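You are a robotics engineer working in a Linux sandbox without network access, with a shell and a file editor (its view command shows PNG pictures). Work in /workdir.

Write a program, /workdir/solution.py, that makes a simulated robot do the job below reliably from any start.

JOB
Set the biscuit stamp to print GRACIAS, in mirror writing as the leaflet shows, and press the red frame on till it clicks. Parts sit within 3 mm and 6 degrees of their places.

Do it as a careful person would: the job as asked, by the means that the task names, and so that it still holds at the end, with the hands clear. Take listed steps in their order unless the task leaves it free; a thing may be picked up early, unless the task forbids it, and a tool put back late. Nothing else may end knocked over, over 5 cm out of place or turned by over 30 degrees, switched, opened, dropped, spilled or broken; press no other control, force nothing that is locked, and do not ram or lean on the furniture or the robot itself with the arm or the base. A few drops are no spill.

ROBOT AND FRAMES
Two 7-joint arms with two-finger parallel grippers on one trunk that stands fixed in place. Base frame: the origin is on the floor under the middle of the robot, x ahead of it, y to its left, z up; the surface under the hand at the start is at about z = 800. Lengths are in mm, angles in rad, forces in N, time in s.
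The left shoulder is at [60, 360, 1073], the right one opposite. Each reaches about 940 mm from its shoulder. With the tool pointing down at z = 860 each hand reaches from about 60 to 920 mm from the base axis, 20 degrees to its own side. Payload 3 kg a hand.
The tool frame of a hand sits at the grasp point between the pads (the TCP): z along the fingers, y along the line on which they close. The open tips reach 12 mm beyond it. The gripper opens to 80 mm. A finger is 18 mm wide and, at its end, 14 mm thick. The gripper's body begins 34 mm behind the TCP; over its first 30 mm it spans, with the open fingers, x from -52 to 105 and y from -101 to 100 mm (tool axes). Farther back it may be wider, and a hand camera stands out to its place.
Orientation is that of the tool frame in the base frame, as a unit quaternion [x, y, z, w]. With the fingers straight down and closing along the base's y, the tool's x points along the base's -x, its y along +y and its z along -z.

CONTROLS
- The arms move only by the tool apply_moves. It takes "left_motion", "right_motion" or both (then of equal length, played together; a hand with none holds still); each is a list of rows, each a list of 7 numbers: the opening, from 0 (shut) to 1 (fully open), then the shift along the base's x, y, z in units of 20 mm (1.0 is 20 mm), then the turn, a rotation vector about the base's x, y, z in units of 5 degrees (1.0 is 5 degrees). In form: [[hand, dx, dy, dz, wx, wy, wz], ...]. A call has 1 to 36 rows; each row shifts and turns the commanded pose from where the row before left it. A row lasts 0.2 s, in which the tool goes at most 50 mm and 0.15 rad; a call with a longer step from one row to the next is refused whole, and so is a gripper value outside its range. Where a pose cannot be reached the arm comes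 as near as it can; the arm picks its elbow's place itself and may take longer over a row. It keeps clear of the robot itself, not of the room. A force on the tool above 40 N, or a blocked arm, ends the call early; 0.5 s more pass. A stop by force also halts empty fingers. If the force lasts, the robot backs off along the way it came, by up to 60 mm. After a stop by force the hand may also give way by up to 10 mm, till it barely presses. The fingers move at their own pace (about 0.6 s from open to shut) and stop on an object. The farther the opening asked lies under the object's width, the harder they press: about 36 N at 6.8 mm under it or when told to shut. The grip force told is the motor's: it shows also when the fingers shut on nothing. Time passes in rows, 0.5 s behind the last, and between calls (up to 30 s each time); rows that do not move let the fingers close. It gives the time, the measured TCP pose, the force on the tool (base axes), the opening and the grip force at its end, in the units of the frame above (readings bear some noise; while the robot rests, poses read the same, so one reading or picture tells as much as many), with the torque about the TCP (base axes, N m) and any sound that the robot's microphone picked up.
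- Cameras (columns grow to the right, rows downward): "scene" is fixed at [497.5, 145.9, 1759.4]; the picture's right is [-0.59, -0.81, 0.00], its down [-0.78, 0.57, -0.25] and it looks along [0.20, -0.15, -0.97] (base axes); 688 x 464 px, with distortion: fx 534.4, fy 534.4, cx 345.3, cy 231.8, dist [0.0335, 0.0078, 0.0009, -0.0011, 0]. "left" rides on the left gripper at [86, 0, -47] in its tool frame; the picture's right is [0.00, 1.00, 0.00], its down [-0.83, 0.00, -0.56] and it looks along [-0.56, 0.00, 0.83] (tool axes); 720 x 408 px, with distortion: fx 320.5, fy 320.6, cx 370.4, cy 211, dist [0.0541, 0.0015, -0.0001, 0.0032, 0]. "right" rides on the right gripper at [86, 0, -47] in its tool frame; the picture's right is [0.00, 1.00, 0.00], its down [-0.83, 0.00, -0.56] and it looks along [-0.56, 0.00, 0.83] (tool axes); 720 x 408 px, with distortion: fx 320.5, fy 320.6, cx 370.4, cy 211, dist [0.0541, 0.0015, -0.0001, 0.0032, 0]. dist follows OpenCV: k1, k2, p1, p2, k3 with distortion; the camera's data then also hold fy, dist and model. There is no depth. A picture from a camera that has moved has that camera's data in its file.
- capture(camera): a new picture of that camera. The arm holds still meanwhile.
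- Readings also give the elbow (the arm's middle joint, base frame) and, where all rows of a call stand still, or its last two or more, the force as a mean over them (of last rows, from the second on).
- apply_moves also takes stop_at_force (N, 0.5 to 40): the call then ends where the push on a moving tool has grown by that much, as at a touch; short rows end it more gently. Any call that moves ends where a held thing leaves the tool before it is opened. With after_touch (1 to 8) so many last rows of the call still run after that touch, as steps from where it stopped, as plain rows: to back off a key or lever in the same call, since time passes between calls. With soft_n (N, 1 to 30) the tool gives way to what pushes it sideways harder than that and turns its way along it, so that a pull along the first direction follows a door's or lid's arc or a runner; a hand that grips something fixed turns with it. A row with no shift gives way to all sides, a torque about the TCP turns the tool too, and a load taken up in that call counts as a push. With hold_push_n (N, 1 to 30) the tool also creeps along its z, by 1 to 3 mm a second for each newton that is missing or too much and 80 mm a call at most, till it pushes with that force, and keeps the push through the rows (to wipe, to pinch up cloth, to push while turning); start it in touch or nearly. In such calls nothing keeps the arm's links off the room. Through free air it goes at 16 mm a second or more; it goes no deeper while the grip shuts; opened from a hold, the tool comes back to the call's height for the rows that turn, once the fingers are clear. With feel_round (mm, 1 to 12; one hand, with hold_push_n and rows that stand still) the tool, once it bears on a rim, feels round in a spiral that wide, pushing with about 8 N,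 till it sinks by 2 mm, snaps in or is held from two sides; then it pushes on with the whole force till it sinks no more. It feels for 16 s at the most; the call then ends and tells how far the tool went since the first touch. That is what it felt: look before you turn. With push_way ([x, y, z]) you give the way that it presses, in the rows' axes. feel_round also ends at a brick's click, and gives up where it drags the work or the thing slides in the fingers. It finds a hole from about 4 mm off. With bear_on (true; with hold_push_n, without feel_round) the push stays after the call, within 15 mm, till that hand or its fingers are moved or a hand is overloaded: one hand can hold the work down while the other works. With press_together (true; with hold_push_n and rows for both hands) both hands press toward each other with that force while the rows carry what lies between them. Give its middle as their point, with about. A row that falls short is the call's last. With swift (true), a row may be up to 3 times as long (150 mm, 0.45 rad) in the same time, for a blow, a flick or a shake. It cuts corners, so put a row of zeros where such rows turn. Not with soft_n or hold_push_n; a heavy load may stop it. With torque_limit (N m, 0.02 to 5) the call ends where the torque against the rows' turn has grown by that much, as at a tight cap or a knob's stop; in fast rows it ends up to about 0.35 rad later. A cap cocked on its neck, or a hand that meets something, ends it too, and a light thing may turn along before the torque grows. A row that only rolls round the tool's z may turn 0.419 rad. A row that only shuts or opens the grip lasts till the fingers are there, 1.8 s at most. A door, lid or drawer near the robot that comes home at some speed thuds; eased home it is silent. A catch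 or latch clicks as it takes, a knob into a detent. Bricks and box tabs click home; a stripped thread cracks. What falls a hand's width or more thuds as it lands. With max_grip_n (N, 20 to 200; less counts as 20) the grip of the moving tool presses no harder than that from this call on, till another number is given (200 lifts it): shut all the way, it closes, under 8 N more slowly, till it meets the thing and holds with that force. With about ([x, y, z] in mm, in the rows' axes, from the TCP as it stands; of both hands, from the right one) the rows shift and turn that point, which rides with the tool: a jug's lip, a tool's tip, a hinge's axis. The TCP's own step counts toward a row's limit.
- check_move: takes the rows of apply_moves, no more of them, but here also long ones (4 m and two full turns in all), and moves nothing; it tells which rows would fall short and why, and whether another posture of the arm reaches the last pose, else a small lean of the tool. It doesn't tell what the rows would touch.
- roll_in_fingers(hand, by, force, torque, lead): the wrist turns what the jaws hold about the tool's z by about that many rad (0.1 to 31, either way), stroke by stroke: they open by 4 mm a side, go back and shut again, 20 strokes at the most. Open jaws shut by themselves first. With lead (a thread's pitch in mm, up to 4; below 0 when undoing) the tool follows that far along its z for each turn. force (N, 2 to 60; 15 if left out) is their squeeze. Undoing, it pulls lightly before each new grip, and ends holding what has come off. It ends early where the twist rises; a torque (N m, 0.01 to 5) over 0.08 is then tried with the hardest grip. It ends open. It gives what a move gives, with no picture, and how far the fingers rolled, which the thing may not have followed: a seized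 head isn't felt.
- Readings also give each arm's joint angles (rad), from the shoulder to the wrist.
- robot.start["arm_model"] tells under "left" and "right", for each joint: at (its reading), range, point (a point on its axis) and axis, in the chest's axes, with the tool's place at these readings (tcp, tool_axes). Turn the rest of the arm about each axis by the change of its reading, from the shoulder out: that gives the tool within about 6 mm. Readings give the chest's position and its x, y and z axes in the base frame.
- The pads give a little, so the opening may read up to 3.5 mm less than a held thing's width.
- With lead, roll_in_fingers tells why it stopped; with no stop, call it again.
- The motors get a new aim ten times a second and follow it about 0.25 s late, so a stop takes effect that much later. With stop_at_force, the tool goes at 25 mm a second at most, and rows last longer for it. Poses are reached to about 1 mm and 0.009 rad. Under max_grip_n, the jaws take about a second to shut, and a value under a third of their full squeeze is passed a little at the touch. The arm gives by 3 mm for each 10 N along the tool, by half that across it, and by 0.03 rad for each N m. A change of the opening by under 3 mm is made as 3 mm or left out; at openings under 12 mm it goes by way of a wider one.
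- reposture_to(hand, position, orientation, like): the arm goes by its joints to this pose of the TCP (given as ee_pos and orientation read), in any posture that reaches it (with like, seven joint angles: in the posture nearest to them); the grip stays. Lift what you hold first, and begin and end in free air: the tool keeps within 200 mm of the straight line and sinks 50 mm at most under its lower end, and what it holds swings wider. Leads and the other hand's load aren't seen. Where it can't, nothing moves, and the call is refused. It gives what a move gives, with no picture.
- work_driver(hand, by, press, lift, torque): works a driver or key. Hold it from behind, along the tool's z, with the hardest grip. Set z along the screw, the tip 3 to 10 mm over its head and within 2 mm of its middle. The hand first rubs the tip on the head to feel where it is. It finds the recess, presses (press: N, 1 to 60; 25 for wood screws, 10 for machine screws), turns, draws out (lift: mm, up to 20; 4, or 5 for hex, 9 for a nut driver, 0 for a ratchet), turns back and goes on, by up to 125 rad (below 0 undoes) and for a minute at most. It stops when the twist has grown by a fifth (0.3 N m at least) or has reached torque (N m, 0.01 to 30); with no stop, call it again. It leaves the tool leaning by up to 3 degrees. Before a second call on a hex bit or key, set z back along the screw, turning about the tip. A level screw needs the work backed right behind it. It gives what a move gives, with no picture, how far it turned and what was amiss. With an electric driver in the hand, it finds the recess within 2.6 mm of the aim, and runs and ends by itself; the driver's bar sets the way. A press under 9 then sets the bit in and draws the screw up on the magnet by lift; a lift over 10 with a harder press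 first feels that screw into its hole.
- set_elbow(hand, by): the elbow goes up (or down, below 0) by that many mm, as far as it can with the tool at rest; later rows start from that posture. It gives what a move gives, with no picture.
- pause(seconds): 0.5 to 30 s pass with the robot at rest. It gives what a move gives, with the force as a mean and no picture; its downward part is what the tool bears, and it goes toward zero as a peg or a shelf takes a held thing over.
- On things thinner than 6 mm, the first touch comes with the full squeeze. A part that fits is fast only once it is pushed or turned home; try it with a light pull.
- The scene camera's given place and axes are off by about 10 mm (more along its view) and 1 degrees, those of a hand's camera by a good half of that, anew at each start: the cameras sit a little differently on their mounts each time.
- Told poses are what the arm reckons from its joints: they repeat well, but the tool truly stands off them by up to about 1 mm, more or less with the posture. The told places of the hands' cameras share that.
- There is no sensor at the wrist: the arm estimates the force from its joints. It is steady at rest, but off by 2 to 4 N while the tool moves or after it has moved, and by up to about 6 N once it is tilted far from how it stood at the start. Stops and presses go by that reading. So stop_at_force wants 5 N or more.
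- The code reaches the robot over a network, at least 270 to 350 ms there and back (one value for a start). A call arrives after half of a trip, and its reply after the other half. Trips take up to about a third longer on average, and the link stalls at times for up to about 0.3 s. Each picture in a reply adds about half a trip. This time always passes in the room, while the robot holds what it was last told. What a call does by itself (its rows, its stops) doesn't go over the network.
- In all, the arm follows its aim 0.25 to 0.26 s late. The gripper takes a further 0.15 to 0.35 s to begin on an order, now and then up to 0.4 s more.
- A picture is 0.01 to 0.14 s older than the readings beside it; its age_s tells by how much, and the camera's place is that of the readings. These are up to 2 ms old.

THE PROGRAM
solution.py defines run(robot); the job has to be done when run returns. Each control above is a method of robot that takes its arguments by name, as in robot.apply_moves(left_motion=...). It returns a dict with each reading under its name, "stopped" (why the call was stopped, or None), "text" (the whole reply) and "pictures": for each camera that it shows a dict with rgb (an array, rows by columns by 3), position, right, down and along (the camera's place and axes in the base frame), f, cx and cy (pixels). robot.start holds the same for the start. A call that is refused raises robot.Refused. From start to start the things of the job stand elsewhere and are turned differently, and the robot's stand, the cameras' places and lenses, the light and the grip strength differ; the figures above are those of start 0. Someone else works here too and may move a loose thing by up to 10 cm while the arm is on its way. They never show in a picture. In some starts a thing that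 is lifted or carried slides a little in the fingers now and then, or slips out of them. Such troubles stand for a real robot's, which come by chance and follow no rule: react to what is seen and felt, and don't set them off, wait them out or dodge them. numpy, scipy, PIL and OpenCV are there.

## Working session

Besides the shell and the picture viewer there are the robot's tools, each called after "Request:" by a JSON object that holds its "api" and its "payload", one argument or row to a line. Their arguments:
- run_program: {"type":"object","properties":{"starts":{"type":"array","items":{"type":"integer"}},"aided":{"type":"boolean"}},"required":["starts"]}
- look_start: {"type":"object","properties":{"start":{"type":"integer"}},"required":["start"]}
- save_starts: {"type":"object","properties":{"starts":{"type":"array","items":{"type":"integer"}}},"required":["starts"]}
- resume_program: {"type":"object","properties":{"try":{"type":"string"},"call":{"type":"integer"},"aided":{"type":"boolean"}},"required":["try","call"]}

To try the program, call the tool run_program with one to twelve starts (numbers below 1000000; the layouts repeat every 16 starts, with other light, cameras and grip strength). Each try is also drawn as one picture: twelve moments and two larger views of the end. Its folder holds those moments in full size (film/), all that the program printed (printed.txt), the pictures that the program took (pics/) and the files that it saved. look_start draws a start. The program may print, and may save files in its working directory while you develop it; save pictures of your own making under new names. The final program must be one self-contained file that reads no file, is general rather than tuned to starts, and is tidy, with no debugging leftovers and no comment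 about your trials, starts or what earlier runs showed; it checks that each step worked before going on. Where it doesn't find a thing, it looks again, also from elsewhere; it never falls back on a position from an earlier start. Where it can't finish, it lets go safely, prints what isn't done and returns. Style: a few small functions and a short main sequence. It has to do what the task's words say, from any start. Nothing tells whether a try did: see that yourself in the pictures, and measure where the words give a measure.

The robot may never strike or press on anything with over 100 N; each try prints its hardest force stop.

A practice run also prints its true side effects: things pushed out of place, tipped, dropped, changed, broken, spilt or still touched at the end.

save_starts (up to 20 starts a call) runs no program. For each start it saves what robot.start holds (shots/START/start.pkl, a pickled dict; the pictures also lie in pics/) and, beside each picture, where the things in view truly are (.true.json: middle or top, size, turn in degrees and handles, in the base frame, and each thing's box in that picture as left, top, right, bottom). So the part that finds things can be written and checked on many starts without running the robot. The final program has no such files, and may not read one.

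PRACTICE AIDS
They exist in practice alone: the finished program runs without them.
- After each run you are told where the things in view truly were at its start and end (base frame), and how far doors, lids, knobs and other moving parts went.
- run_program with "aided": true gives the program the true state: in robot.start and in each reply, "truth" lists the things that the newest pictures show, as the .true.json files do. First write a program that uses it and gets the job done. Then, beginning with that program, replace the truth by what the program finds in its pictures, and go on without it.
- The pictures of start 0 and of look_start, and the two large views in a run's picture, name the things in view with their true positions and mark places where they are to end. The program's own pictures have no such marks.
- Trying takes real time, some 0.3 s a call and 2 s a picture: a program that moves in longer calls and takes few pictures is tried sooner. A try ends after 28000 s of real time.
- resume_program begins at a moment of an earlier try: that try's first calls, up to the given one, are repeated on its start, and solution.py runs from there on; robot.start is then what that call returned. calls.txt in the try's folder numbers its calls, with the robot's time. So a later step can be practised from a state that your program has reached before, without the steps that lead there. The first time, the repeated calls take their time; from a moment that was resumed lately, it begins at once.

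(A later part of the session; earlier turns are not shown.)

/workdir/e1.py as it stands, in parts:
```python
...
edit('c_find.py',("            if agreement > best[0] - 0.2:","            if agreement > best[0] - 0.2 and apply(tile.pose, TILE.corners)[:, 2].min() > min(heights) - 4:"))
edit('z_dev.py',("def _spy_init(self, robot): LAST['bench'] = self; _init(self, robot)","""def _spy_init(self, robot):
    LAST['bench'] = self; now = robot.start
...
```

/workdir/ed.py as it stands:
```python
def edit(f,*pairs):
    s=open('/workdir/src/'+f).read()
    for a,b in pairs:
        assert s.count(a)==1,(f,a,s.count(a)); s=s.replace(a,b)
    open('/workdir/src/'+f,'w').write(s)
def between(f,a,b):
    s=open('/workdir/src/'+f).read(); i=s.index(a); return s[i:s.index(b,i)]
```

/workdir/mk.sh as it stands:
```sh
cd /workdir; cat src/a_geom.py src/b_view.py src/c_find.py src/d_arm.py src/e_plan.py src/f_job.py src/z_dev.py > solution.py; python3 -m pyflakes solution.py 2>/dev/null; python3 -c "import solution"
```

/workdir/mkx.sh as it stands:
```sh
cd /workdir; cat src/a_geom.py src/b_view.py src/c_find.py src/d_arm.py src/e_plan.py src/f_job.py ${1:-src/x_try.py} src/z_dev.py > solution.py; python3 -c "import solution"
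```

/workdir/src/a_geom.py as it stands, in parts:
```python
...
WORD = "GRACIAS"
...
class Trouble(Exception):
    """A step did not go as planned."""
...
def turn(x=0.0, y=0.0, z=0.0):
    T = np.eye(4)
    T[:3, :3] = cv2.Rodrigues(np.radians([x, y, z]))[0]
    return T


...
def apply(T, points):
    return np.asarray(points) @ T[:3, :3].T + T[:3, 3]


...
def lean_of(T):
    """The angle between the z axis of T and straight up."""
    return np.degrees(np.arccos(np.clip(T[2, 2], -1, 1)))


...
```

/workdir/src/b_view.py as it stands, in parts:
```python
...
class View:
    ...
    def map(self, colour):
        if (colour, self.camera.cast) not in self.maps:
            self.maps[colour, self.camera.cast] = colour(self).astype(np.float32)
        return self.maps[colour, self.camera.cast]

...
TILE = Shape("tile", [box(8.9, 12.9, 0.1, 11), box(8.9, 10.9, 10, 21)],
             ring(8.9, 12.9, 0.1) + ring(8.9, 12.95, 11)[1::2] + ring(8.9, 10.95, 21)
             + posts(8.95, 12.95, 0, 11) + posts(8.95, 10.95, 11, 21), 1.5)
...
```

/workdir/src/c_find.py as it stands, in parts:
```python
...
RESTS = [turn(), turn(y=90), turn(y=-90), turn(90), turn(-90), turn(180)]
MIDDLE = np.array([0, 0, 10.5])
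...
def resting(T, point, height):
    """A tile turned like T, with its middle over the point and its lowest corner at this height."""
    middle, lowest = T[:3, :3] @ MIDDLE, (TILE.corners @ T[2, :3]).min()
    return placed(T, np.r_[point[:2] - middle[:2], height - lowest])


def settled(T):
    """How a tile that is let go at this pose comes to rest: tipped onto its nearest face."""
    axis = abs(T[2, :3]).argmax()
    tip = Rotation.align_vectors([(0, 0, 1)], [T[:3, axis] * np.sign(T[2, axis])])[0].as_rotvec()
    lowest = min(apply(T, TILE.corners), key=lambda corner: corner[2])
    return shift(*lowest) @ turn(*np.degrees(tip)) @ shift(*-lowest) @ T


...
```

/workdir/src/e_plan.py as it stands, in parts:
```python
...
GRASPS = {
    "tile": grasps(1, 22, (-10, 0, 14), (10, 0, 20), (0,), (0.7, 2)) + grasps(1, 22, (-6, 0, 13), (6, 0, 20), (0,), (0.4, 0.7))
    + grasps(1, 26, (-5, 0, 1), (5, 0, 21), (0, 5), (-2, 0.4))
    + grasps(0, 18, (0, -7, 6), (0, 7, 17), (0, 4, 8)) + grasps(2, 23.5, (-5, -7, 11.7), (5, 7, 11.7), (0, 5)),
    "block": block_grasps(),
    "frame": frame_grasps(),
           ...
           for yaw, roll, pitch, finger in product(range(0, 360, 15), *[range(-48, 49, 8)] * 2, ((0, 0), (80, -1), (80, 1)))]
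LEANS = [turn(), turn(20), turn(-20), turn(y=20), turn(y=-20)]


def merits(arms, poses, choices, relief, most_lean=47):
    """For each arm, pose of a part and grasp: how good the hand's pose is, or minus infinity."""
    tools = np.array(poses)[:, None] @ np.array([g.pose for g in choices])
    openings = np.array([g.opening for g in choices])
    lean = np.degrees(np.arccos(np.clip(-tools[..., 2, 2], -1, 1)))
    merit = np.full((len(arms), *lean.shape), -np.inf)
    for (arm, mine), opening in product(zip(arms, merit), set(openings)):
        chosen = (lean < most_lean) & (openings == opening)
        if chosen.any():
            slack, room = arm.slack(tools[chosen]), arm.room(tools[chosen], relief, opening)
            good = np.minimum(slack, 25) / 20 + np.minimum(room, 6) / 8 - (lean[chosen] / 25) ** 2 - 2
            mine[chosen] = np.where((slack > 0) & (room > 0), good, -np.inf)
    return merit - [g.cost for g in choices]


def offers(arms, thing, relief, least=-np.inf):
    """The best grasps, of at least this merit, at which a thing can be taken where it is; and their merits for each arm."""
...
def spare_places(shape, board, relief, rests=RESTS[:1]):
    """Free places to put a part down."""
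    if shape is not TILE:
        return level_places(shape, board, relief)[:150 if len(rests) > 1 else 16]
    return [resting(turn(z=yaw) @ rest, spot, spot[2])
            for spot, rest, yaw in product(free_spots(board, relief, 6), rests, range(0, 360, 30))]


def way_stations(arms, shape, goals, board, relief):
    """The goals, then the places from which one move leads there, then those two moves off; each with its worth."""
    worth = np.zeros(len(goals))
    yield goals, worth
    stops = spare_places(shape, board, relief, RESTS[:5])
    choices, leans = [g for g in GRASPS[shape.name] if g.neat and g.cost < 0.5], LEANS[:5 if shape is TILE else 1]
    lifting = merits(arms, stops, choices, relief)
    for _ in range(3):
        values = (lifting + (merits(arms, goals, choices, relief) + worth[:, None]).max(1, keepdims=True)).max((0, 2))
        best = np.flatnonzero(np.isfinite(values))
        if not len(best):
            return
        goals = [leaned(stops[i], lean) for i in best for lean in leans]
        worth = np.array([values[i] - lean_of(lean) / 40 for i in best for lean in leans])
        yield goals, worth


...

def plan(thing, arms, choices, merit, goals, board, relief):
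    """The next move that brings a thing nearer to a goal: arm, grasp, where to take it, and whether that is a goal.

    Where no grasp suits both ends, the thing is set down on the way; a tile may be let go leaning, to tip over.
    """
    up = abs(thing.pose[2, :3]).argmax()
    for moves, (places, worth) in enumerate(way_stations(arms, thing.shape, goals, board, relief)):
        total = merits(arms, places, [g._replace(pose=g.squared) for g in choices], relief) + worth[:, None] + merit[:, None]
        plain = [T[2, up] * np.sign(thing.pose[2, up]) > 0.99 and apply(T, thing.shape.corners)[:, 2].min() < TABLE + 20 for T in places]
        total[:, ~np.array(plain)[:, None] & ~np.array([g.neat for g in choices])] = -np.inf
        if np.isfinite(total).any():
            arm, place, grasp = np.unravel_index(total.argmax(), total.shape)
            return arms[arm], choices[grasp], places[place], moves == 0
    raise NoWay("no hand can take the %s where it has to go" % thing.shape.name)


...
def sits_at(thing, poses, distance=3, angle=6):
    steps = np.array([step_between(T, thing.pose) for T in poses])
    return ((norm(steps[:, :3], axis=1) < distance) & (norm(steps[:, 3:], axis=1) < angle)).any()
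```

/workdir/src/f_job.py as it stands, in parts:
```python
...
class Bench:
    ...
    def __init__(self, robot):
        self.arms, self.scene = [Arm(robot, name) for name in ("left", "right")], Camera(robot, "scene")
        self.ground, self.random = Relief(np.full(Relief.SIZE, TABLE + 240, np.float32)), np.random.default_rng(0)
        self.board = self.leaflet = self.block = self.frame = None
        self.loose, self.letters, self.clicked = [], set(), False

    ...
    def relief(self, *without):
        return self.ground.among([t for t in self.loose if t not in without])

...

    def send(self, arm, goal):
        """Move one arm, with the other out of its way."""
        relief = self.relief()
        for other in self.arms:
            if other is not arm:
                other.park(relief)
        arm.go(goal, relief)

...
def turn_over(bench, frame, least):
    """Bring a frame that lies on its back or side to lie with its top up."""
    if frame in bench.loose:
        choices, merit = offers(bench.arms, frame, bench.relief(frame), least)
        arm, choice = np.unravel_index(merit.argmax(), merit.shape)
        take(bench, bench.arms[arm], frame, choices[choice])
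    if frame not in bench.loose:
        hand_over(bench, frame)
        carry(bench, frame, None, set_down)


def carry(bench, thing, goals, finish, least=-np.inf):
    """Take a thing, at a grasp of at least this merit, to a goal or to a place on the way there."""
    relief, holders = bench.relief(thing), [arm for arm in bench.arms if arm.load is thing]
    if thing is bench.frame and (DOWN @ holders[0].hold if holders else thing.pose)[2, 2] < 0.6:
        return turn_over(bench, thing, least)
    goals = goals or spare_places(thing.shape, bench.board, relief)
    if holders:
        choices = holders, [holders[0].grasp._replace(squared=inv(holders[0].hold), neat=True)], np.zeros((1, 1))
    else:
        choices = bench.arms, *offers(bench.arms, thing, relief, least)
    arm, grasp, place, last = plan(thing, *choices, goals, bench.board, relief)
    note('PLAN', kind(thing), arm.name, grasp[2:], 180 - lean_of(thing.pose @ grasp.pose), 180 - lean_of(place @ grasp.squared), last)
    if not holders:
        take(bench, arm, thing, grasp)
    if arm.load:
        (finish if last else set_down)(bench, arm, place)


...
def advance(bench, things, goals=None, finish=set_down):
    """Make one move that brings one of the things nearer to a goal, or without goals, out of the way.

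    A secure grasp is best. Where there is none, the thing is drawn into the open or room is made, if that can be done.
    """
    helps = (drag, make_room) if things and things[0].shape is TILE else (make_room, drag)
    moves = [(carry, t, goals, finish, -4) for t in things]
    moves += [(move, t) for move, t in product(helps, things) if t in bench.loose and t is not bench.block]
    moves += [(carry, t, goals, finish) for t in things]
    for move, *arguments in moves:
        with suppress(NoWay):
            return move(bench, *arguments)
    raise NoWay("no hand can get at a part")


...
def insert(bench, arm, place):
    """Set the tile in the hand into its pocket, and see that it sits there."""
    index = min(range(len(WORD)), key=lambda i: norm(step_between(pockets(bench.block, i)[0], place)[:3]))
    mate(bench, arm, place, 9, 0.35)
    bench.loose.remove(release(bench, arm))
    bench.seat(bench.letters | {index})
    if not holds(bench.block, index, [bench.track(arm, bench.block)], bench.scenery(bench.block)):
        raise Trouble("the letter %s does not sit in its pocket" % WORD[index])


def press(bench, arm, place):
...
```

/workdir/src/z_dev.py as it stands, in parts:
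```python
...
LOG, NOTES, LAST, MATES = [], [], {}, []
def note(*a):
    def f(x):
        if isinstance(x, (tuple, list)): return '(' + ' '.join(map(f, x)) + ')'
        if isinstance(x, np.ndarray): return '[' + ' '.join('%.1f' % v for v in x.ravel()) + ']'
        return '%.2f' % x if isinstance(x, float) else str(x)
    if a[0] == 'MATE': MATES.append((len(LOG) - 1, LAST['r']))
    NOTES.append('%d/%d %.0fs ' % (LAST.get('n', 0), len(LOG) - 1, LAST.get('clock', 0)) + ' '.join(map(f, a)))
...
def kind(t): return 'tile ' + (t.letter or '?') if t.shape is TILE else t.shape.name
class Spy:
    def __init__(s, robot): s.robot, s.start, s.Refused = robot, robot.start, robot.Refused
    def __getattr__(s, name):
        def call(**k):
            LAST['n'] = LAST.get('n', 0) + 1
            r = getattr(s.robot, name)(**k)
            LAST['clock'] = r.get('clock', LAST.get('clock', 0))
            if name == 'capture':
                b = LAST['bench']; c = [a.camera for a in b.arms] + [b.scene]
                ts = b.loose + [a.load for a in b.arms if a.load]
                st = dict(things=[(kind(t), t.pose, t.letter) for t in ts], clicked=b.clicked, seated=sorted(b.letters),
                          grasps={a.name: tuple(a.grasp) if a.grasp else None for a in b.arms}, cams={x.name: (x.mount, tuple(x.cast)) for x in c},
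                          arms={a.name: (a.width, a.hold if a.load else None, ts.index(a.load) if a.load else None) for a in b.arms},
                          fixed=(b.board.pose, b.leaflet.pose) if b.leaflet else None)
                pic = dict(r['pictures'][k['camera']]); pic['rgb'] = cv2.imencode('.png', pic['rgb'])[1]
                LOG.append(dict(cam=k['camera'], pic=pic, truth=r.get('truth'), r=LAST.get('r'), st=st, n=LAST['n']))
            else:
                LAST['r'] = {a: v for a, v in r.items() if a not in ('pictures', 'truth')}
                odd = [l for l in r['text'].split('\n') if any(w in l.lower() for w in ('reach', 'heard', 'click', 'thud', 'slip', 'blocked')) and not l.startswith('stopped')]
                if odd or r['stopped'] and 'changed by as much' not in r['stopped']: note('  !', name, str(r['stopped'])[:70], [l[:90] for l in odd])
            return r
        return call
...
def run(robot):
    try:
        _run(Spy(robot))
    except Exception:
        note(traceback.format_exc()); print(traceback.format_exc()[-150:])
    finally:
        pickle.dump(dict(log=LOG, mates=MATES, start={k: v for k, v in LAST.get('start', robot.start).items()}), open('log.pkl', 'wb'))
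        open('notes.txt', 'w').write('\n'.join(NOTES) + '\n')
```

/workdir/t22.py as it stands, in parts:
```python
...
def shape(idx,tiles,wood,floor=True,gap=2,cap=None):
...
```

```bash
cd /workdir && export OMP_NUM_THREADS=1 OPENBLAS_NUM_THREADS=1 && python3 - <<'E'
from ed import *
edit('e_plan.py',
("LEANS = [turn(), turn(20), turn(-20), turn(y=20), turn(y=-20)]\n",""),
(between('e_plan.py','def way_stations','def plan(thing'),'''def leanings(T):
    """The poses from which a tile tips over into this one."""
    axes = [axis for axis in np.eye(3) if abs(axis @ T[2, :3]) < 0.5]
    middle, lowest = apply(T, MIDDLE), apply(T, TILE.corners)[:, 2].min()
    return [resting(T @ turn(*angle * axis), middle, lowest) for axis, angle in product(axes, (-20, 20))]


def way_stations(arms, shape, goals, board, relief):
    """The goals, then the places from which one move leads there, then those two moves off; each with its worth."""
    worth = np.zeros(len(goals))
    yield goals, worth
    stops, choices = spare_places(shape, board, relief, RESTS[:5]), [g for g in GRASPS[shape.name] if g.neat and g.cost < 0.5]
    lifting = merits(arms, stops, choices, relief)
    for _ in range(3):
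        values = (lifting + (merits(arms, goals, choices, relief) + worth[:, None]).max(1, keepdims=True)).max((0, 2))
        found = [(T, value) for T, value in zip(stops, values) if np.isfinite(value)]
        found += [(leaning, value - 0.5) for T, value in found if shape is TILE for leaning in leanings(T)]
        if not found:
            return
        goals, worth = map(np.array, zip(*found))
        yield goals, worth


'''),
("""        total[:, ~np.array(plain)[:, None] & ~np.array([g.neat for g in choices])] = -np.inf
""","""        total[:, ~np.array(plain)[:, None] & ~np.array([g.neat for g in choices])] = -np.inf
        total[:, [moves > 0 and sits_at(thing, [T], 10, 10) for T in places]] = -np.inf
"""),
("""        chosen = (lean < most_lean) & (openings == opening)
        if chosen.any():
            slack, room = arm.slack(tools[chosen]), arm.room(tools[chosen], relief, opening)
            good = np.minimum(slack, 25) / 20 + np.minimum(room, 6) / 8 - (lean[chosen] / 25) ** 2 - 2
            mine[chosen] = np.where((slack > 0) & (room > 0), good, -np.inf)
""","""        wanted = np.argwhere((lean < most_lean) & (openings == opening))
        for first in range(0, len(wanted), 500):
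            chosen = tuple(wanted[first:first + 500].T)
            slack, room = arm.slack(tools[chosen]), arm.room(tools[chosen], relief, opening)
            good = np.minimum(slack, 25) / 20 + np.minimum(room, 6) / 8 - (lean[chosen] / 25) ** 2 - 2
            mine[chosen] = np.where((slack > 0) & (room > 0), good, -np.inf)
"""))
edit('f_job.py',
("self.loose, self.letters, self.clicked = [], set(), False","self.loose, self.letters, self.clicked, self.moves = [], set(), False, 0"),
("""    def send(self, arm, goal):""",'''    def varied_merit(self, merit):
        """The more moves have gone by without a letter set, the less the choice of a grasp sticks to its merit."""
        return merit + self.random.uniform(0, np.clip(self.moves / 2 - 2, 0, 3), merit.shape)

    def send(self, arm, goal):'''),
("""        choices, merit = offers(bench.arms, frame, bench.relief(frame), least)
        arm, choice = np.unravel_index(merit.argmax(), merit.shape)
""","""        choices, merit = offers(bench.arms, frame, bench.relief(frame), least)
        arm, choice = np.unravel_index(bench.varied_merit(merit).argmax(), merit.shape)
"""),
("""    if holders:
        choices = holders, [holders[0].grasp._replace(squared=inv(holders[0].hold), neat=True)], np.zeros((1, 1))
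    else:
        choices = bench.arms, *offers(bench.arms, thing, relief, least)
    arm, grasp, place, last = plan(thing, *choices, goals, bench.board, relief)
""","""    if holders:
        choices, merit = [holders[0].grasp._replace(squared=inv(holders[0].hold), neat=True)], np.zeros((1, 1))
    else:
        choices, merit = offers(bench.arms, thing, relief, least)
    arm, grasp, place, last = plan(thing, holders or bench.arms, choices, bench.varied_merit(merit), goals, bench.board, relief)
"""),
("""    helps = (drag, make_room) if""","""    bench.moves += 1
    helps = (drag, make_room) if"""),
("""        raise Trouble("the letter %s does not sit in its pocket" % WORD[index])
""","""        raise Trouble("the letter %s does not sit in its pocket" % WORD[index])
    bench.moves = 0
"""))
edit('z_dev.py',
("""            LAST['n'] = LAST.get('n', 0) + 1
""","""            LAST['n'] = LAST.get('n', 0) + 1
            if LAST.get('clock', 0) - s.start.get('clock', 0) > 1700: raise Overtime()
"""),
("class Spy:","class Overtime(BaseException): pass\nclass Spy:"),
("""    except Exception:
        note(traceback.format_exc()); print""","""    except (Exception, Overtime):
        note(traceback.format_exc()); print"""),
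("""        open('notes.txt', 'w')""","""        import resource; note('peak MB', resource.getrusage(0).ru_maxrss // 1024)
        open('notes.txt', 'w')"""))
E
grep -n "holders or bench.arms" src/f_job.py | head -2; cat > t67.py <<'E'
from t66 import *
for _ in range(4):
    rel=b.relief(t); ch,m=S.offers(b.arms,t,rel,-4); t0=time.time(); a,g,pl,last=S.plan(t,b.arms,ch,m,goals,b.board,rel); print(a.name,g[2:],pl[:3,3],S.lean_of(pl),last,time.time()-t0)
    if last: break
    t.pose=S.settled(pl)
print(resource.getrusage(0).ru_maxrss//1024)
E
python3 t67.py
```

```text
305:    arm, grasp, place, last = plan(thing, holders or bench.arms, choices, bench.varied_merit(merit), goals, bench.board, relief)
left (26, 38, 0.0, True) [590.55 239.47 820.79] 90.0 False 1.1054856777191162
left (22, 34, 0.0, True) [593.66 248.17 814.84] 19.999999999999993 False 0.6410102844238281
left (22, 34, 0.0, True) [630.11  25.89 841.52] 0.758274567838889 True 0.004328727722167969
253
```

```bash
cd /workdir && export OMP_NUM_THREADS=1 OPENBLAS_NUM_THREADS=1 && sh mk.sh && (timeout 560 python3 fuzz.py 100-179 > o0.txt 2>&1 &) ; timeout 560 python3 fuzz.py 200-259 > o1.txt 2>&1; sleep 3; wc -l o0.txt o1.txt; grep -h -v " ok  " o0.txt o1.txt | cut -c1-220; grep -h "\[" o0.txt o1.txt | grep " ok  " | cut -c1-200
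```

```text
  64 o0.txt
  60 o1.txt
 124 total
147 FAIL     729,-42 blk 791,-36,-92  G R~ R A [no hand can get at a part] [no hand can get at a part] 6s
238 FAIL rev 709,103 blk 840,159,116  b G R A C I A~ A S [no hand can get at a part] [no hand can get at a part] 10s
242 FAIL rev 712,34 blk 876,67,66  d:G d:G [no hand can get at a part] [no hand can get at a part] 14s
```

```bash
cd /workdir && cp -r src src_v5
```

```text
(no output)
```

Request:
{"api": "run_program", "payload": {
  "starts": [212,217,219,221,231,236]
}}

```text
start 212: the program ran to its end; ended at 586 s after 234 calls; force stops 2, the hardest at 40 N; side effects: none; picture: runs/035_start212/film.png
truly, at the start (base frame, mm): stamp block middle [720.0, -20.0, 831.0], turned -90.0 degrees; letter g tile middle [728.0, -238.0, 824.0], turned -176.0 degrees; letter r tile middle [763.0, 113.0, 824.0], turned 95.0 degrees; letter a tile middle [576.0, -122.0, 824.0], turned -36.0 degrees; letter c tile middle [656.0, 58.0, 824.0], turned 60.0 degrees; letter i tile middle [779.0, -253.0, 818.0], turned 27.0 degrees; letter a tile middle [758.0, 168.0, 824.0], turned 13.0 degrees; letter s tile middle [602.0, -309.0, 812.0], turned 27.0 degrees; stamp frame middle [563.0, -30.0, 822.0], turned 29.0 degrees; letter p tile middle [640.0, -210.0, 824.0], turned 92.0 degrees; dough ball middle [697.0, -305.0, 820.0]; wooden biscuit press middle [565.0, 455.0, 843.0], turned 90.0 degrees; letter u tile middle [635.0, 170.0, 824.0], turned -87.0 degrees; small green board middle [660.0, -20.0, 806.0], turned -90.0 degrees; dough ball middle [703.0, -383.0, 820.0]; white thread middle [614.0, -408.0, 801.0]
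truly, at the end (base frame, mm): stamp block middle [718.0, -18.0, 831.0], turned -90.0 degrees; letter g tile middle [717.0, -84.0, 854.0], turned -90.0 degrees; letter r tile middle [717.0, -62.0, 854.0], turned -90.0 degrees; letter a tile middle [717.0, -40.0, 854.0], turned -90.0 degrees; letter c tile middle [717.0, -18.0, 854.0], turned -90.0 degrees; letter i tile middle [717.0, 4.0, 854.0], turned -90.0 degrees; letter a tile middle [718.0, 26.0, 854.0], turned -91.0 degrees; letter s tile middle [718.0, 48.0, 854.0], turned 90.0 degrees; stamp frame middle [718.0, -18.0, 848.0], turned 90.0 degrees; dough ball middle [684.0, -515.0, 818.0]; dough ball middle [728.0, -465.0, 819.0]; dough ball middle [703.0, -383.0, 820.0]; white thread middle [614.0, -408.0, 801.0]; dough ball middle [749.0, -541.0, 820.0]; weighing scale middle [838.0, 400.0, 858.0], turned 90.0 degrees; dough ball middle [772.0, -393.0, 817.0]
Trouble: the tile is not where it was
The frame has clicked on.

start 217: the program ran to its end; ended at 595 s after 245 calls; force stops 0; side effects: none; picture: runs/035_start217/film.png
truly, at the start (base frame, mm): stamp block middle [770.0, -70.0, 831.0], turned -90.0 degrees; letter g tile middle [630.0, -338.0, 812.0], turned 72.0 degrees; letter r tile middle [623.0, -26.0, 824.0], turned 32.0 degrees; letter a tile middle [680.0, -321.0, 812.0], turned 146.0 degrees; letter c tile middle [803.0, 113.0, 824.0], turned -28.0 degrees; letter i tile middle [797.0, -260.0, 824.0], turned -172.0 degrees; letter a tile middle [816.0, 64.0, 824.0], turned 135.0 degrees; letter s tile middle [686.0, -141.0, 824.0], turned -2.0 degrees; stamp frame middle [557.0, -7.0, 817.0], turned 90.0 degrees; letter u tile middle [685.0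, 120.0, 824.0], turned -87.0 degrees; wooden biscuit press middle [615.0, 405.0, 843.0], turned 90.0 degrees; letter p tile middle [690.0, -260.0, 824.0], turned 92.0 degrees; letter e tile middle [770.0, 65.0, 824.0], turned -91.0 degrees; small green board middle [710.0, -70.0, 806.0], turned -90.0 degrees; dough ball middle [747.0, -355.0, 820.0]; weighing scale middle [888.0, 350.0, 858.0], turned 90.0 degrees
truly, at the end (base frame, mm): stamp block middle [774.0, -69.0, 831.0], turned -90.0 degrees; letter g tile middle [774.0, -135.0, 854.0], turned -90.0 degrees; letter r tile middle [774.0, -113.0, 854.0], turned -90.0 degrees; letter a tile middle [774.0, -91.0, 854.0], turned -90.0 degrees; letter c tile middle [774.0, -69.0, 854.0], turned -90.0 degrees; letter i tile middle [774.0, -47.0, 854.0], turned -90.0 degrees; letter a tile middle [774.0, -25.0, 854.0], turned -90.0 degrees; letter s tile middle [774.0, -3.0, 854.0], turned -90.0 degrees; stamp frame middle [774.0, -69.0, 848.0], turned 90.0 degrees; wooden biscuit press middle [615.0, 405.0, 843.0], turned 90.0 degrees; white thread middle [664.0, -458.0, 801.0]; dough ball middle [753.0, -432.0, 820.0]; dough ball middle [734.0, -565.0, 818.0]; dough ball middle [778.0, -515.0, 819.0]; dough ball middle [747.0, -355.0, 820.0]; dough ball middle [822.0, -443.0, 817.0]
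Trouble: the tile is not where it was
The frame has clicked on.

start 219: the program ran to its end; ended at 677 s after 276 calls; force stops 0; side effects: none; picture: runs/035_start219/film.png
truly, at the start (base frame, mm): stamp block middle [728.0, 105.0, 831.0], turned -82.0 degrees; letter g tile middle [597.0, 322.0, 813.0], turned 133.0 degrees; letter r tile middle [502.0, 11.0, 824.0], turned 15.0 degrees; letter a tile middle [494.0, 219.0, 824.0], turned -63.0 degrees; letter c tile middle [451.0, -88.0, 824.0], turned 177.0 degrees; letter i tile middle [622.0, 345.0, 812.0], turned -40.0 degrees; letter a tile middle [595.0, -29.0, 824.0], turned 170.0 degrees; letter s tile middle [533.0, 112.0, 824.0], turned -13.0 degrees; stamp frame middle [650.0, 70.0, 822.0], turned 90.0 degrees; letter e tile middle [530.0, -65.0, 824.0], turned 89.0 degrees; weighing scale middle [412.0, -350.0, 858.0], turned -90.0 degrees; letter u tile middle [615.0, -120.0, 824.0], turned 93.0 degrees; dough ball middle [553.0, 355.0, 820.0]; letter p tile middle [610.0, 260.0, 824.0], turned -88.0 degrees; stamp leaflet middle [325.0, 60.0, 933.0], turned 90.0 degrees; dough ball middle [547.0, 433.0, 820.0]
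truly, at the end (base frame, mm): stamp block middle [793.0, 130.0, 819.0], turned -90.0 degrees; letter g tile middle [794.0, 196.0, 842.0], turned 90.0 degrees; letter r tile middle [793.0, 174.0, 842.0], turned 90.0 degrees; letter a tile middle [794.0, 86.0, 842.0], turned 90.0 degrees; letter c tile middle [793.0, 131.0, 842.0], turned 90.0 degrees; letter i tile middle [794.0, 109.0, 842.0], turned -90.0 degrees; letter a tile middle [794.0, 152.0, 842.0], turned 90.0 degrees; letter s tile middle [794.0, 65.0, 842.0], turned 90.0 degrees; stamp frame middle [793.0, 130.0, 836.0], turned 90.0 degrees; wooden biscuit press middle [685.0, -405.0, 843.0], turned -90.0 degrees; dough ball middle [547.0, 433.0, 820.0]; dough ball middle [566.0, 565.0, 818.0]; dough ball middle [522.0, 515.0, 819.0]; white thread middle [636.0, 458.0, 801.0]; dough ball middle [553.0, 355.0, 820.0]; dough ball middle [478.0, 443.0, 817.0]
Trouble: the tile is not where it was
The frame has clicked on.

start 221: the program ran to its end; ended at 587 s after 241 calls; force stops 0; side effects: none; picture: runs/035_start221/film.png
truly, at the start (base frame, mm): stamp block middle [813.0, 38.0, 819.0], turned -90.0 degrees; letter g tile middle [603.0, 177.0, 824.0], turned -23.0 degrees; letter r tile middle [733.0, -158.0, 824.0], turned 163.0 degrees; letter a tile middle [658.0, 96.0, 824.0], turned 62.0 degrees; letter c tile middle [776.0, -154.0, 824.0], turned -55.0 degrees; letter i tile middle [648.0, 261.0, 812.0], turned 28.0 degrees; letter a tile middle [485.0, -146.0, 809.0], turned 105.0 degrees; letter s tile middle [544.0, 197.0, 824.0], turned 60.0 degrees; stamp frame middle [807.0, 252.0, 810.0], turned -93.0 degrees; letter p tile middle [660.0, 210.0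, 824.0], turned -88.0 degrees; dough ball middle [603.0, 305.0, 820.0]; stamp leaflet middle [375.0, 10.0, 933.0], turned 90.0 degrees; small green board middle [640.0, 20.0, 806.0], turned 90.0 degrees; dough block middle [425.0, 309.0, 811.0]; dough ball middle [597.0, 383.0, 820.0]; letter u tile middle [665.0, -170.0, 824.0], turned 92.0 degrees
truly, at the end (base frame, mm): stamp block middle [582.0, 39.0, 831.0], turned -90.0 degrees; letter g tile middle [582.0, 105.0, 854.0], turned 90.0 degrees; letter r tile middle [582.0, 83.0, 854.0], turned 89.0 degrees; letter a tile middle [582.0, 61.0, 854.0], turned 90.0 degrees; letter c tile middle [582.0, 39.0, 854.0], turned 89.0 degrees; letter i tile middle [581.0, 17.0, 854.0], turned 90.0 degrees; letter a tile middle [581.0, -6.0, 854.0], turned 91.0 degrees; letter s tile middle [582.0, -28.0, 854.0], turned 90.0 degrees; stamp frame middle [582.0, 39.0, 848.0], turned -90.0 degrees; dough ball middle [616.0, 515.0, 818.0]; dough ball middle [572.0, 465.0, 819.0]; dough ball middle [551.0, 541.0, 820.0]; weighing scale middle [462.0, -400.0, 858.0], turned -90.0 degrees; dough ball middle [597.0, 383.0, 820.0]; wooden biscuit press middle [735.0, -455.0, 843.0], turned -90.0 degrees; dough ball middle [495.0, 485.0, 819.0]
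truly, parts that move: scale tare key slides from 0 (shut) to 2 (open) mm: -0 at the start, -0 to -0 on the way, -0 at the end
The frame has clicked on.

start 231: the program ran to its end; ended at 547 s after 229 calls; force stops 0; side effects: none; picture: runs/035_start231/film.png
truly, at the start (base frame, mm): stamp block middle [630.0, 70.0, 831.0], turned 90.0 degrees; letter g tile middle [729.0, 344.0, 812.0], turned -104.0 degrees; letter r tile middle [718.0, -71.0, 824.0], turned -175.0 degrees; letter a tile middle [536.0, 199.0, 809.0], turned 155.0 degrees; letter c tile middle [571.0, -123.0, 824.0], turned 171.0 degrees; letter i tile middle [724.0, 223.0, 824.0], turned -110.0 degrees; letter a tile middle [774.0, -135.0, 824.0], turned 171.0 degrees; letter s tile middle [768.0, 242.0, 824.0], turned 94.0 degrees; stamp frame middle [866.0, -12.0, 818.0], turned 14.0 degrees; weighing scale middle [512.0, -350.0, 858.0], turned -90.0 degrees; scale tare key middle [384.0, -390.0, 865.0], slid to -0.0 (shut 0.0, open 2.0); scale power key middle [384.0, -441.0, 865.0], slid to -0.0 (shut 0.0, open 2.0); letter p tile middle [710.0, 260.0, 824.0], turned -88.0 degrees; dough ball middle [653.0, 355.0, 820.0]; dough ball middle [647.0, 433.0, 820.0]; dough ball middle [578.0, 443.0, 817.0]
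truly, at the end (base frame, mm): stamp block middle [634.0, 71.0, 831.0], turned 90.0 degrees; letter g tile middle [634.0, 137.0, 854.0], turned 89.0 degrees; letter r tile middle [634.0, 115.0, 854.0], turned 90.0 degrees; letter a tile middle [634.0, 27.0, 854.0], turned 90.0 degrees; letter c tile middle [635.0, 71.0, 854.0], turned 90.0 degrees; letter i tile middle [635.0, 49.0, 854.0], turned 90.0 degrees; letter a tile middle [634.0, 93.0, 854.0], turned 90.0 degrees; letter s tile middle [634.0, 5.0, 854.0], turned 90.0 degrees; stamp frame middle [634.0, 71.0, 848.0], turned 90.0 degrees; dough ball middle [622.0, 515.0, 819.0]; dough ball middle [647.0, 433.0, 820.0]; weighing scale middle [512.0, -350.0, 858.0], turned -90.0 degrees; dough ball middle [578.0, 443.0, 817.0]; dough ball middle [545.0, 535.0, 819.0]; dough ball middle [666.0, 565.0, 818.0]; dough ball middle [601.0, 591.0, 820.0]
truly, parts that move: scale tare key slides from 0 (shut) to 2 (open) mm: -0 at the start, -0 to -0 on the way, -0 at the end; scale power key slides from 0 (shut) to 2 (open) mm: -0 at the start, -0 to -0 on the way, -0 at the end
The frame has clicked on.

start 236: the program ran to its end; ended at 611 s after 268 calls; force stops 0; side effects: none; picture: runs/035_start236/film.png
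truly, at the start (base frame, mm): stamp block middle [526.0, 62.0, 831.0], turned 76.0 degrees; letter g tile middle [653.0, 355.0, 812.0], turned 10.0 degrees; letter r tile middle [714.0, 50.0, 824.0], turned 9.0 degrees; letter a tile middle [491.0, 217.0, 824.0], turned -42.0 degrees; letter c tile middle [667.0, -121.0, 824.0], turned 126.0 degrees; letter i tile middle [653.0, 196.0, 824.0], turned -180.0 degrees; letter a tile middle [462.0, -138.0, 824.0], turned 119.0 degrees; letter s tile middle [649.0, 314.0, 812.0], turned 70.0 degrees; stamp frame middle [761.0, 142.0, 819.0], turned 31.0 degrees; weighing scale middle [412.0, -350.0, 858.0], turned -90.0 degrees; letter p tile middle [610.0, 260.0, 824.0], turned -88.0 degrees; letter u tile middle [615.0, -120.0, 824.0], turned 93.0 degrees; letter e tile middle [530.0, -65.0, 824.0], turned 89.0 degrees; dough ball middle [553.0, 355.0, 820.0]; small green board middle [590.0, 70.0, 806.0], turned 90.0 degrees; dough ball middle [547.0, 433.0, 820.0]
truly, at the end (base frame, mm): stamp block middle [527.0, 61.0, 831.0], turned 76.0 degrees; letter g tile middle [543.0, 125.0, 854.0], turned 76.0 degrees; letter r tile middle [537.0, 103.0, 854.0], turned 76.0 degrees; letter a tile middle [532.0, 82.0, 854.0], turned 76.0 degrees; letter c tile middle [526.0, 61.0, 854.0], turned 76.0 degrees; letter i tile middle [522.0, 40.0, 854.0], turned 75.0 degrees; letter a tile middle [516.0, 18.0, 854.0], turned 75.0 degrees; letter s tile middle [511.0, -3.0, 854.0], turned -105.0 degrees; stamp frame middle [527.0, 61.0, 848.0], turned 76.0 degrees; wooden biscuit press middle [685.0, -405.0, 843.0], turned -90.0 degrees; dough ball middle [547.0, 433.0, 820.0]; dough ball middle [566.0, 565.0, 818.0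]; dough ball middle [522.0, 515.0, 819.0]; dough ball middle [553.0, 355.0, 820.0]; dough ball middle [478.0, 443.0, 817.0]; dough ball middle [501.0, 591.0, 820.0]
Trouble: the tile is not where it was
The frame has clicked on.
```

```bash
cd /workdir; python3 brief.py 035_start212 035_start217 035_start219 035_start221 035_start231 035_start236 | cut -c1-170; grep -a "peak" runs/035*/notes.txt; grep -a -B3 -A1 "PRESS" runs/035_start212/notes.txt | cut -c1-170
```

```text
== 035_start212

  29/12 S:PISGCAURAE ()
29/12 G r g22/34  0> 0 at0.4 w21.1 L0.61(-0.1 -0.5 p-0) 0.2
44/15 R l g18/30! 11> 0 stage at0.2 !stopped in row 1 (left hand): the force on the too w17.4
56/17 R r g22/34 10>10
  60/18 T:the tile is not where it was
  90/31 S:PISCRUAAE (0)
90/31 R r g22/34 10>10 at0.1 w20.9 L0.65(-0.3 0.2 p0) 0.2
105/34 A l g22/34  0> 0 at-0.1 w21.1 L0.73(-0.3 -0.9 p0) 8.9 0.5
127/38 C l g22/34  0> 0 at-0.5 w21.1 L0.75(0.1 -0.4 p0) 0.3
142/41 I r g18/30! 11>20 stage at-0.0 w17.4
154/43 I l g22/34  0> 0 at-0.1 w21.1 L0.72(0.1 0.0 p0) 0.8
172/46 DRAG tile A left 80 [44.3 -26.4 21.9 23.7 -22.9 -120.0] [0.0 -60.0 0.1] touch False [0.3 -0.2 2.3 dragged [0.1 -60.0 1.5 0.3
179/48 A l g22/34 20>20 at-0.1 w21.1 L0.65(-0.1 -0.1 p-0) 0.5
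195/51 S r g22/34  0> 0 at-0.1 w21.1 L0.59(-0.3 -0.1 p0) 0.6
214/55 frame r g44/56 10>10 at0.4 w43.3 L0.65(-0.1 0.2 p0) 0.8 P30F-0.1 P34T-0.7
== 035_start217

  27/12 S:GPIAESCUAR ()
27/12 G r g22/34 10>10 at-0.6 w20.9 L0.64(-0.2 -0.2 p0) 0.1
43/15 R r g22/34  0> 0 at0.1 w20.9 L0.57(-0.2 -0.3 p0) 8.5 11.2 L0.62(-0.0 2.7 p-0) 9.4 8.9 0.4
83/22 A r g22/34 10>10 at-0.5 w20.9 L0.66(-0.1 -0.2 p-0) -0.1
98/25 C l g18/30! 10>10 stage
  101/26 T:the tile is not where it was
  130/39 S:PIEAUCS (0 1 2)
130/39 DRAG tile C left 80 [-47.3 -5.2 13.1 7.7 2.1 -75.0] [0.0 -60.0 -0.0] touch False [0.7 0.4 2.6 dragged [0.3 -60.5 1.9 0.1
137/41 C r g22/34  0> 0 at0.3 w20.9 L0.71(-2.1 0.6 p-1) 8.4 -0.6
159/45 I r g22/34  0> 0 at-0.3 w20.9 L0.57(-0.1 1.4 p0) -0.0
174/48 A l g18/30 20> 0 stage at-0.6 w16.9
186/50 A r g22/34 10>10 at0.1 w20.9 L0.55(-0.2 -0.8 p0) 0.4
204/53 S l g22/34 10>10 at-0.4 w20.9 L0.64(-0.2 -0.3 p-0) 0.3
223/57 frame r g44/56 24>10 at0.1 w42.9 L0.72(-0.2 0.4 p0) 0.4 P30F0.0 P34T-1.1
== 035_start219

  29/12 CLOSER [252.0 -6.0 3.1]
  38/16 S:IACAREPSU? ()
38/16 block l g56/68  0> 0 at-0.2 w55.8
49/18 DRAG tile ? left 0 [-4.6 -2.7 14.0 -8.0 13.9 -150.0] [13.0 -7.5 -0.0] touch False [0.3 0.5 0.0 dragged [13.3 -7.3 -0.2 -0.0
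56/20 G l g18/30 20> 0 stage at-0.8 w17.3
67/22 G r g18/30 30>40 stage at0.6 w17.3
79/24 G l g22/34  0> 0 at-0.3 w21.1 L0.77(-1.1 0.6 p-2) 6.4 -0.8
102/28 R l g22/34 10>10 at0.3 w21.1 L0.60(0.1 2.8 p0) 7.8 -0.3
124/32 A l g22/34  0> 0 at0.8 w21.1 L0.64(-0.1 3.1 p0) 7.4 7.5 -0.5
152/37 DRAG tile C left 80 [37.1 29.8 13.1 6.9 4.0 -60.0] [42.4 42.4 -0.1] touch False [0.1 -0.5 2.4 dragged [42.5 42.3 1.6 -0.3
159/39 C l g22/34  0> 0 at0.2 w21.1 L0.72(-0.3 -0.5 p0) 0.0
175/42 I l g22/34  0> 0
  178/43 T:the tile is not where it was
  209/56 S:PIASEU (0 1 2 3)
209/56 I l g22/34  0> 0 at-0.3 w21.1 L0.77(-0.2 -0.2 p0) -0.3
224/59 A l g22/34 20>20 at0.1 w21.1 L0.63(-0.2 3.1 p-0) 0.5
239/62 S l g22/34 10>10 at-0.5 w21.1 L0.58(-0.0 0.0 p0) 0.2
258/66 frame l g44/56  0> 0 at-0.9 w43.5 L0.65(0.0 0.5 p-0) 0.5 P30T-0.9
== 035_start221

  31/12 CLOSER [-166.0 149.0 3.5]
  40/16 S:IPGSCEURA? ()
40/16 block l g56/68 20>20 at-0.4 w55.7
51/18 G r g22/34  0> 0 at-0.2 w21.0 L0.74(-0.2 -0.5 p0) 7.3 -0.7
73/22 R r g22/34  0> 0 at-0.7 w21.0 L0.72(-0.2 -0.9 p0) 7.6 0.1
95/26 A r g22/34  0> 0 at-0.1 w21.0 L0.70(-0.2 -0.7 p0) -0.5
110/29 C r g22/34  0> 0 at0.2 w21.0 L0.65(-0.3 -0.7 p0) -0.2
126/32 I l g18/27! 10>10 stage at-0.3 w17.4
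138/34 I r g22/34 10>10 at0.3 w20.7 L0.62(-0.1 -0.2 p0) -0.2
155/37 DRAG tile ? left 80 [5.2 47.3 13.1 2.1 7.7 -195.0] [0.1 60.0 0.1] touch False [0.1 0.4 0.6 dragged [0.8 59.0 0.2 -0.5
164/39 ? r g26/38 30>10 stage at0.2 w25.2
177/41 ? r g22/34 30>40 stage at-0.2 w21.0
188/43 A r g22/34 20>20 at0.1 w21.0 L0.56(0.1 0.5 p0) -0.5
203/46 S r g22/34  0> 1 at-0.6 w21.0 L0.69(-0.2 -0.7 p0) -0.2
220/50 frame l g44/56 10>10 at-0.3 w43.4 L0.78(-0.1 -0.0 p0) 0.8 P30T-1.5
== 035_start231

  28/12 CLOSER [128.0 151.0 2.5]
  39/16 S:GIPRUCSAE? ()
39/16 G l g22/34 10>10 at0.5 w20.9 L0.68(-1.8 1.1 p5) 0.1
54/19 R r g22/34  0> 0 at0.2 w21.1 L0.74(0.0 -0.6 p-0) 0.8
70/22 A r g22/34  0> 0 at-0.1 w21.1 L0.70(0.0 -0.8 p0) 1.0
85/25 C l g18/30! 24>20 stage at-0.3 w17.5
98/27 C r g22/34  0> 0 at0.4 w21.1 L0.69(0.2 -0.8 p0) 0.4
114/30 I l g22/34 10>10 at-0.3 w21.1 L0.60(-0.1 -0.1 p-0) 0.3
131/33 ? l g26/36! 30>30 stage at0.3 w25.2
142/35 ? l g23.50/35.50  0> 0 stage at-0.0 w22.9
153/37 ? l g22/34 30>40 stage at0.5 w21.1
164/39 A l g22/34 10>10 at0.3 w21.1 L0.62(-0.3 -0.2 p0) 0.5
179/42 S l g22/34  0> 0 at0.3 w21.1 L0.74(-1.3 -0.1 p0) -0.1
196/46 frame r g44/56! 15>20 stage at0.4 w43.4
209/48 frame r g44/56  0> 0 at-0.1 w43.2 L0.67(0.3 0.4 p-0) 1.3 P30T-0.5
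== 035_start236

  30/12 S:SAGIPRAUCE ()
30/12 G l g18/30 10>10
  32/13 T:the tile is not where it was
  63/26 S:SGAPIRACEU ()
63/26 G l g22/34  0> 0 at0.5 w21.3 L0.66(-0.1 -0.9 p0) 7.8 7.3 8.0 0.2
96/32 R r g18/30  0> 0 stage at0.3 w17.4
109/34 R r g22/34  0> 0 at-0.2 w21.3 L0.80(-0.1 -0.2 p-0) 9.0 1.2
130/38 A r g22/34 10>10 at-0.0 w21.3 L0.68(-0.2 -0.5 p0) 0.7
145/41 C r g18/30 20> 0 stage at-0.6 w17.4
157/43 C r g22/34 10>10 at0.1 w21.1 L0.76(-1.3 0.4 p0) -0.3
172/46 I l g22/34 10>10 at-0.2 w21.1 L0.74(-1.2 0.2 p-1) -0.6
188/49 DRAG tile A right 80 [45.2 13.0 15.0 -38.6 -10.4 105.0] [57.9 15.6 -0.2] touch False [0.4 -0.1 2.8 dragged [57.6 16.0 2.4 -0.2
197/51 A r g22/34 40>20 stage at-0.9 w21.3
208/53 A r g22/34 10>10 at-0.2 w21.1 L0.61(-0.2 -0.7 p0) 1.2
223/56 S l g22/34 10>10 at-0.5 w21.1 L0.69(-0.1 0.0 p-0) 8.0 -0.2
248/61 frame l g44/56  6>10 at-0.2 w43.4 L0.63(0.1 0.6 p0) 0.2 P30T-1.3
runs/035_start212/notes.txt:234/58 586s peak MB 599
runs/035_start217/notes.txt:245/60 595s peak MB 600
runs/035_start219/notes.txt:276/69 677s peak MB 697
runs/035_start221/notes.txt:241/53 587s peak MB 692
runs/035_start231/notes.txt:229/51 547s peak MB 687
runs/035_start236/notes.txt:268/64 610s peak MB 597
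222/57 556s load 0.65 [-0.1 0.2 0.2 -0.2 0.0 -0.1] alt 0.65 [-0.2 0.2 0.0] 0.65
222/57 556s track block 0.74 [0.0 0.3 0.0 0.2 -0.0 -0.2] 0.34
226/57 565s MATE 0 [0.0 0.0] [0.1 0.1 0.8 0.5 -0.1 -0.0]
227/57 569s PRESS 30 False [1.1 0.9 -0.1 0.1 -0.7 -0.2]
228/57 572s   ! apply_moves stopped in row 12 (right hand): the force on the tool passed its limit (heard: snap)
228/57 572s PRESS 34 True [3.4 1.5 -0.7 0.3 -0.9 -0.3]
233/58 581s track frame 0.67 [-2.4 1.0 -0.0 -0.0 -0.0 -0.5] 0.30
```

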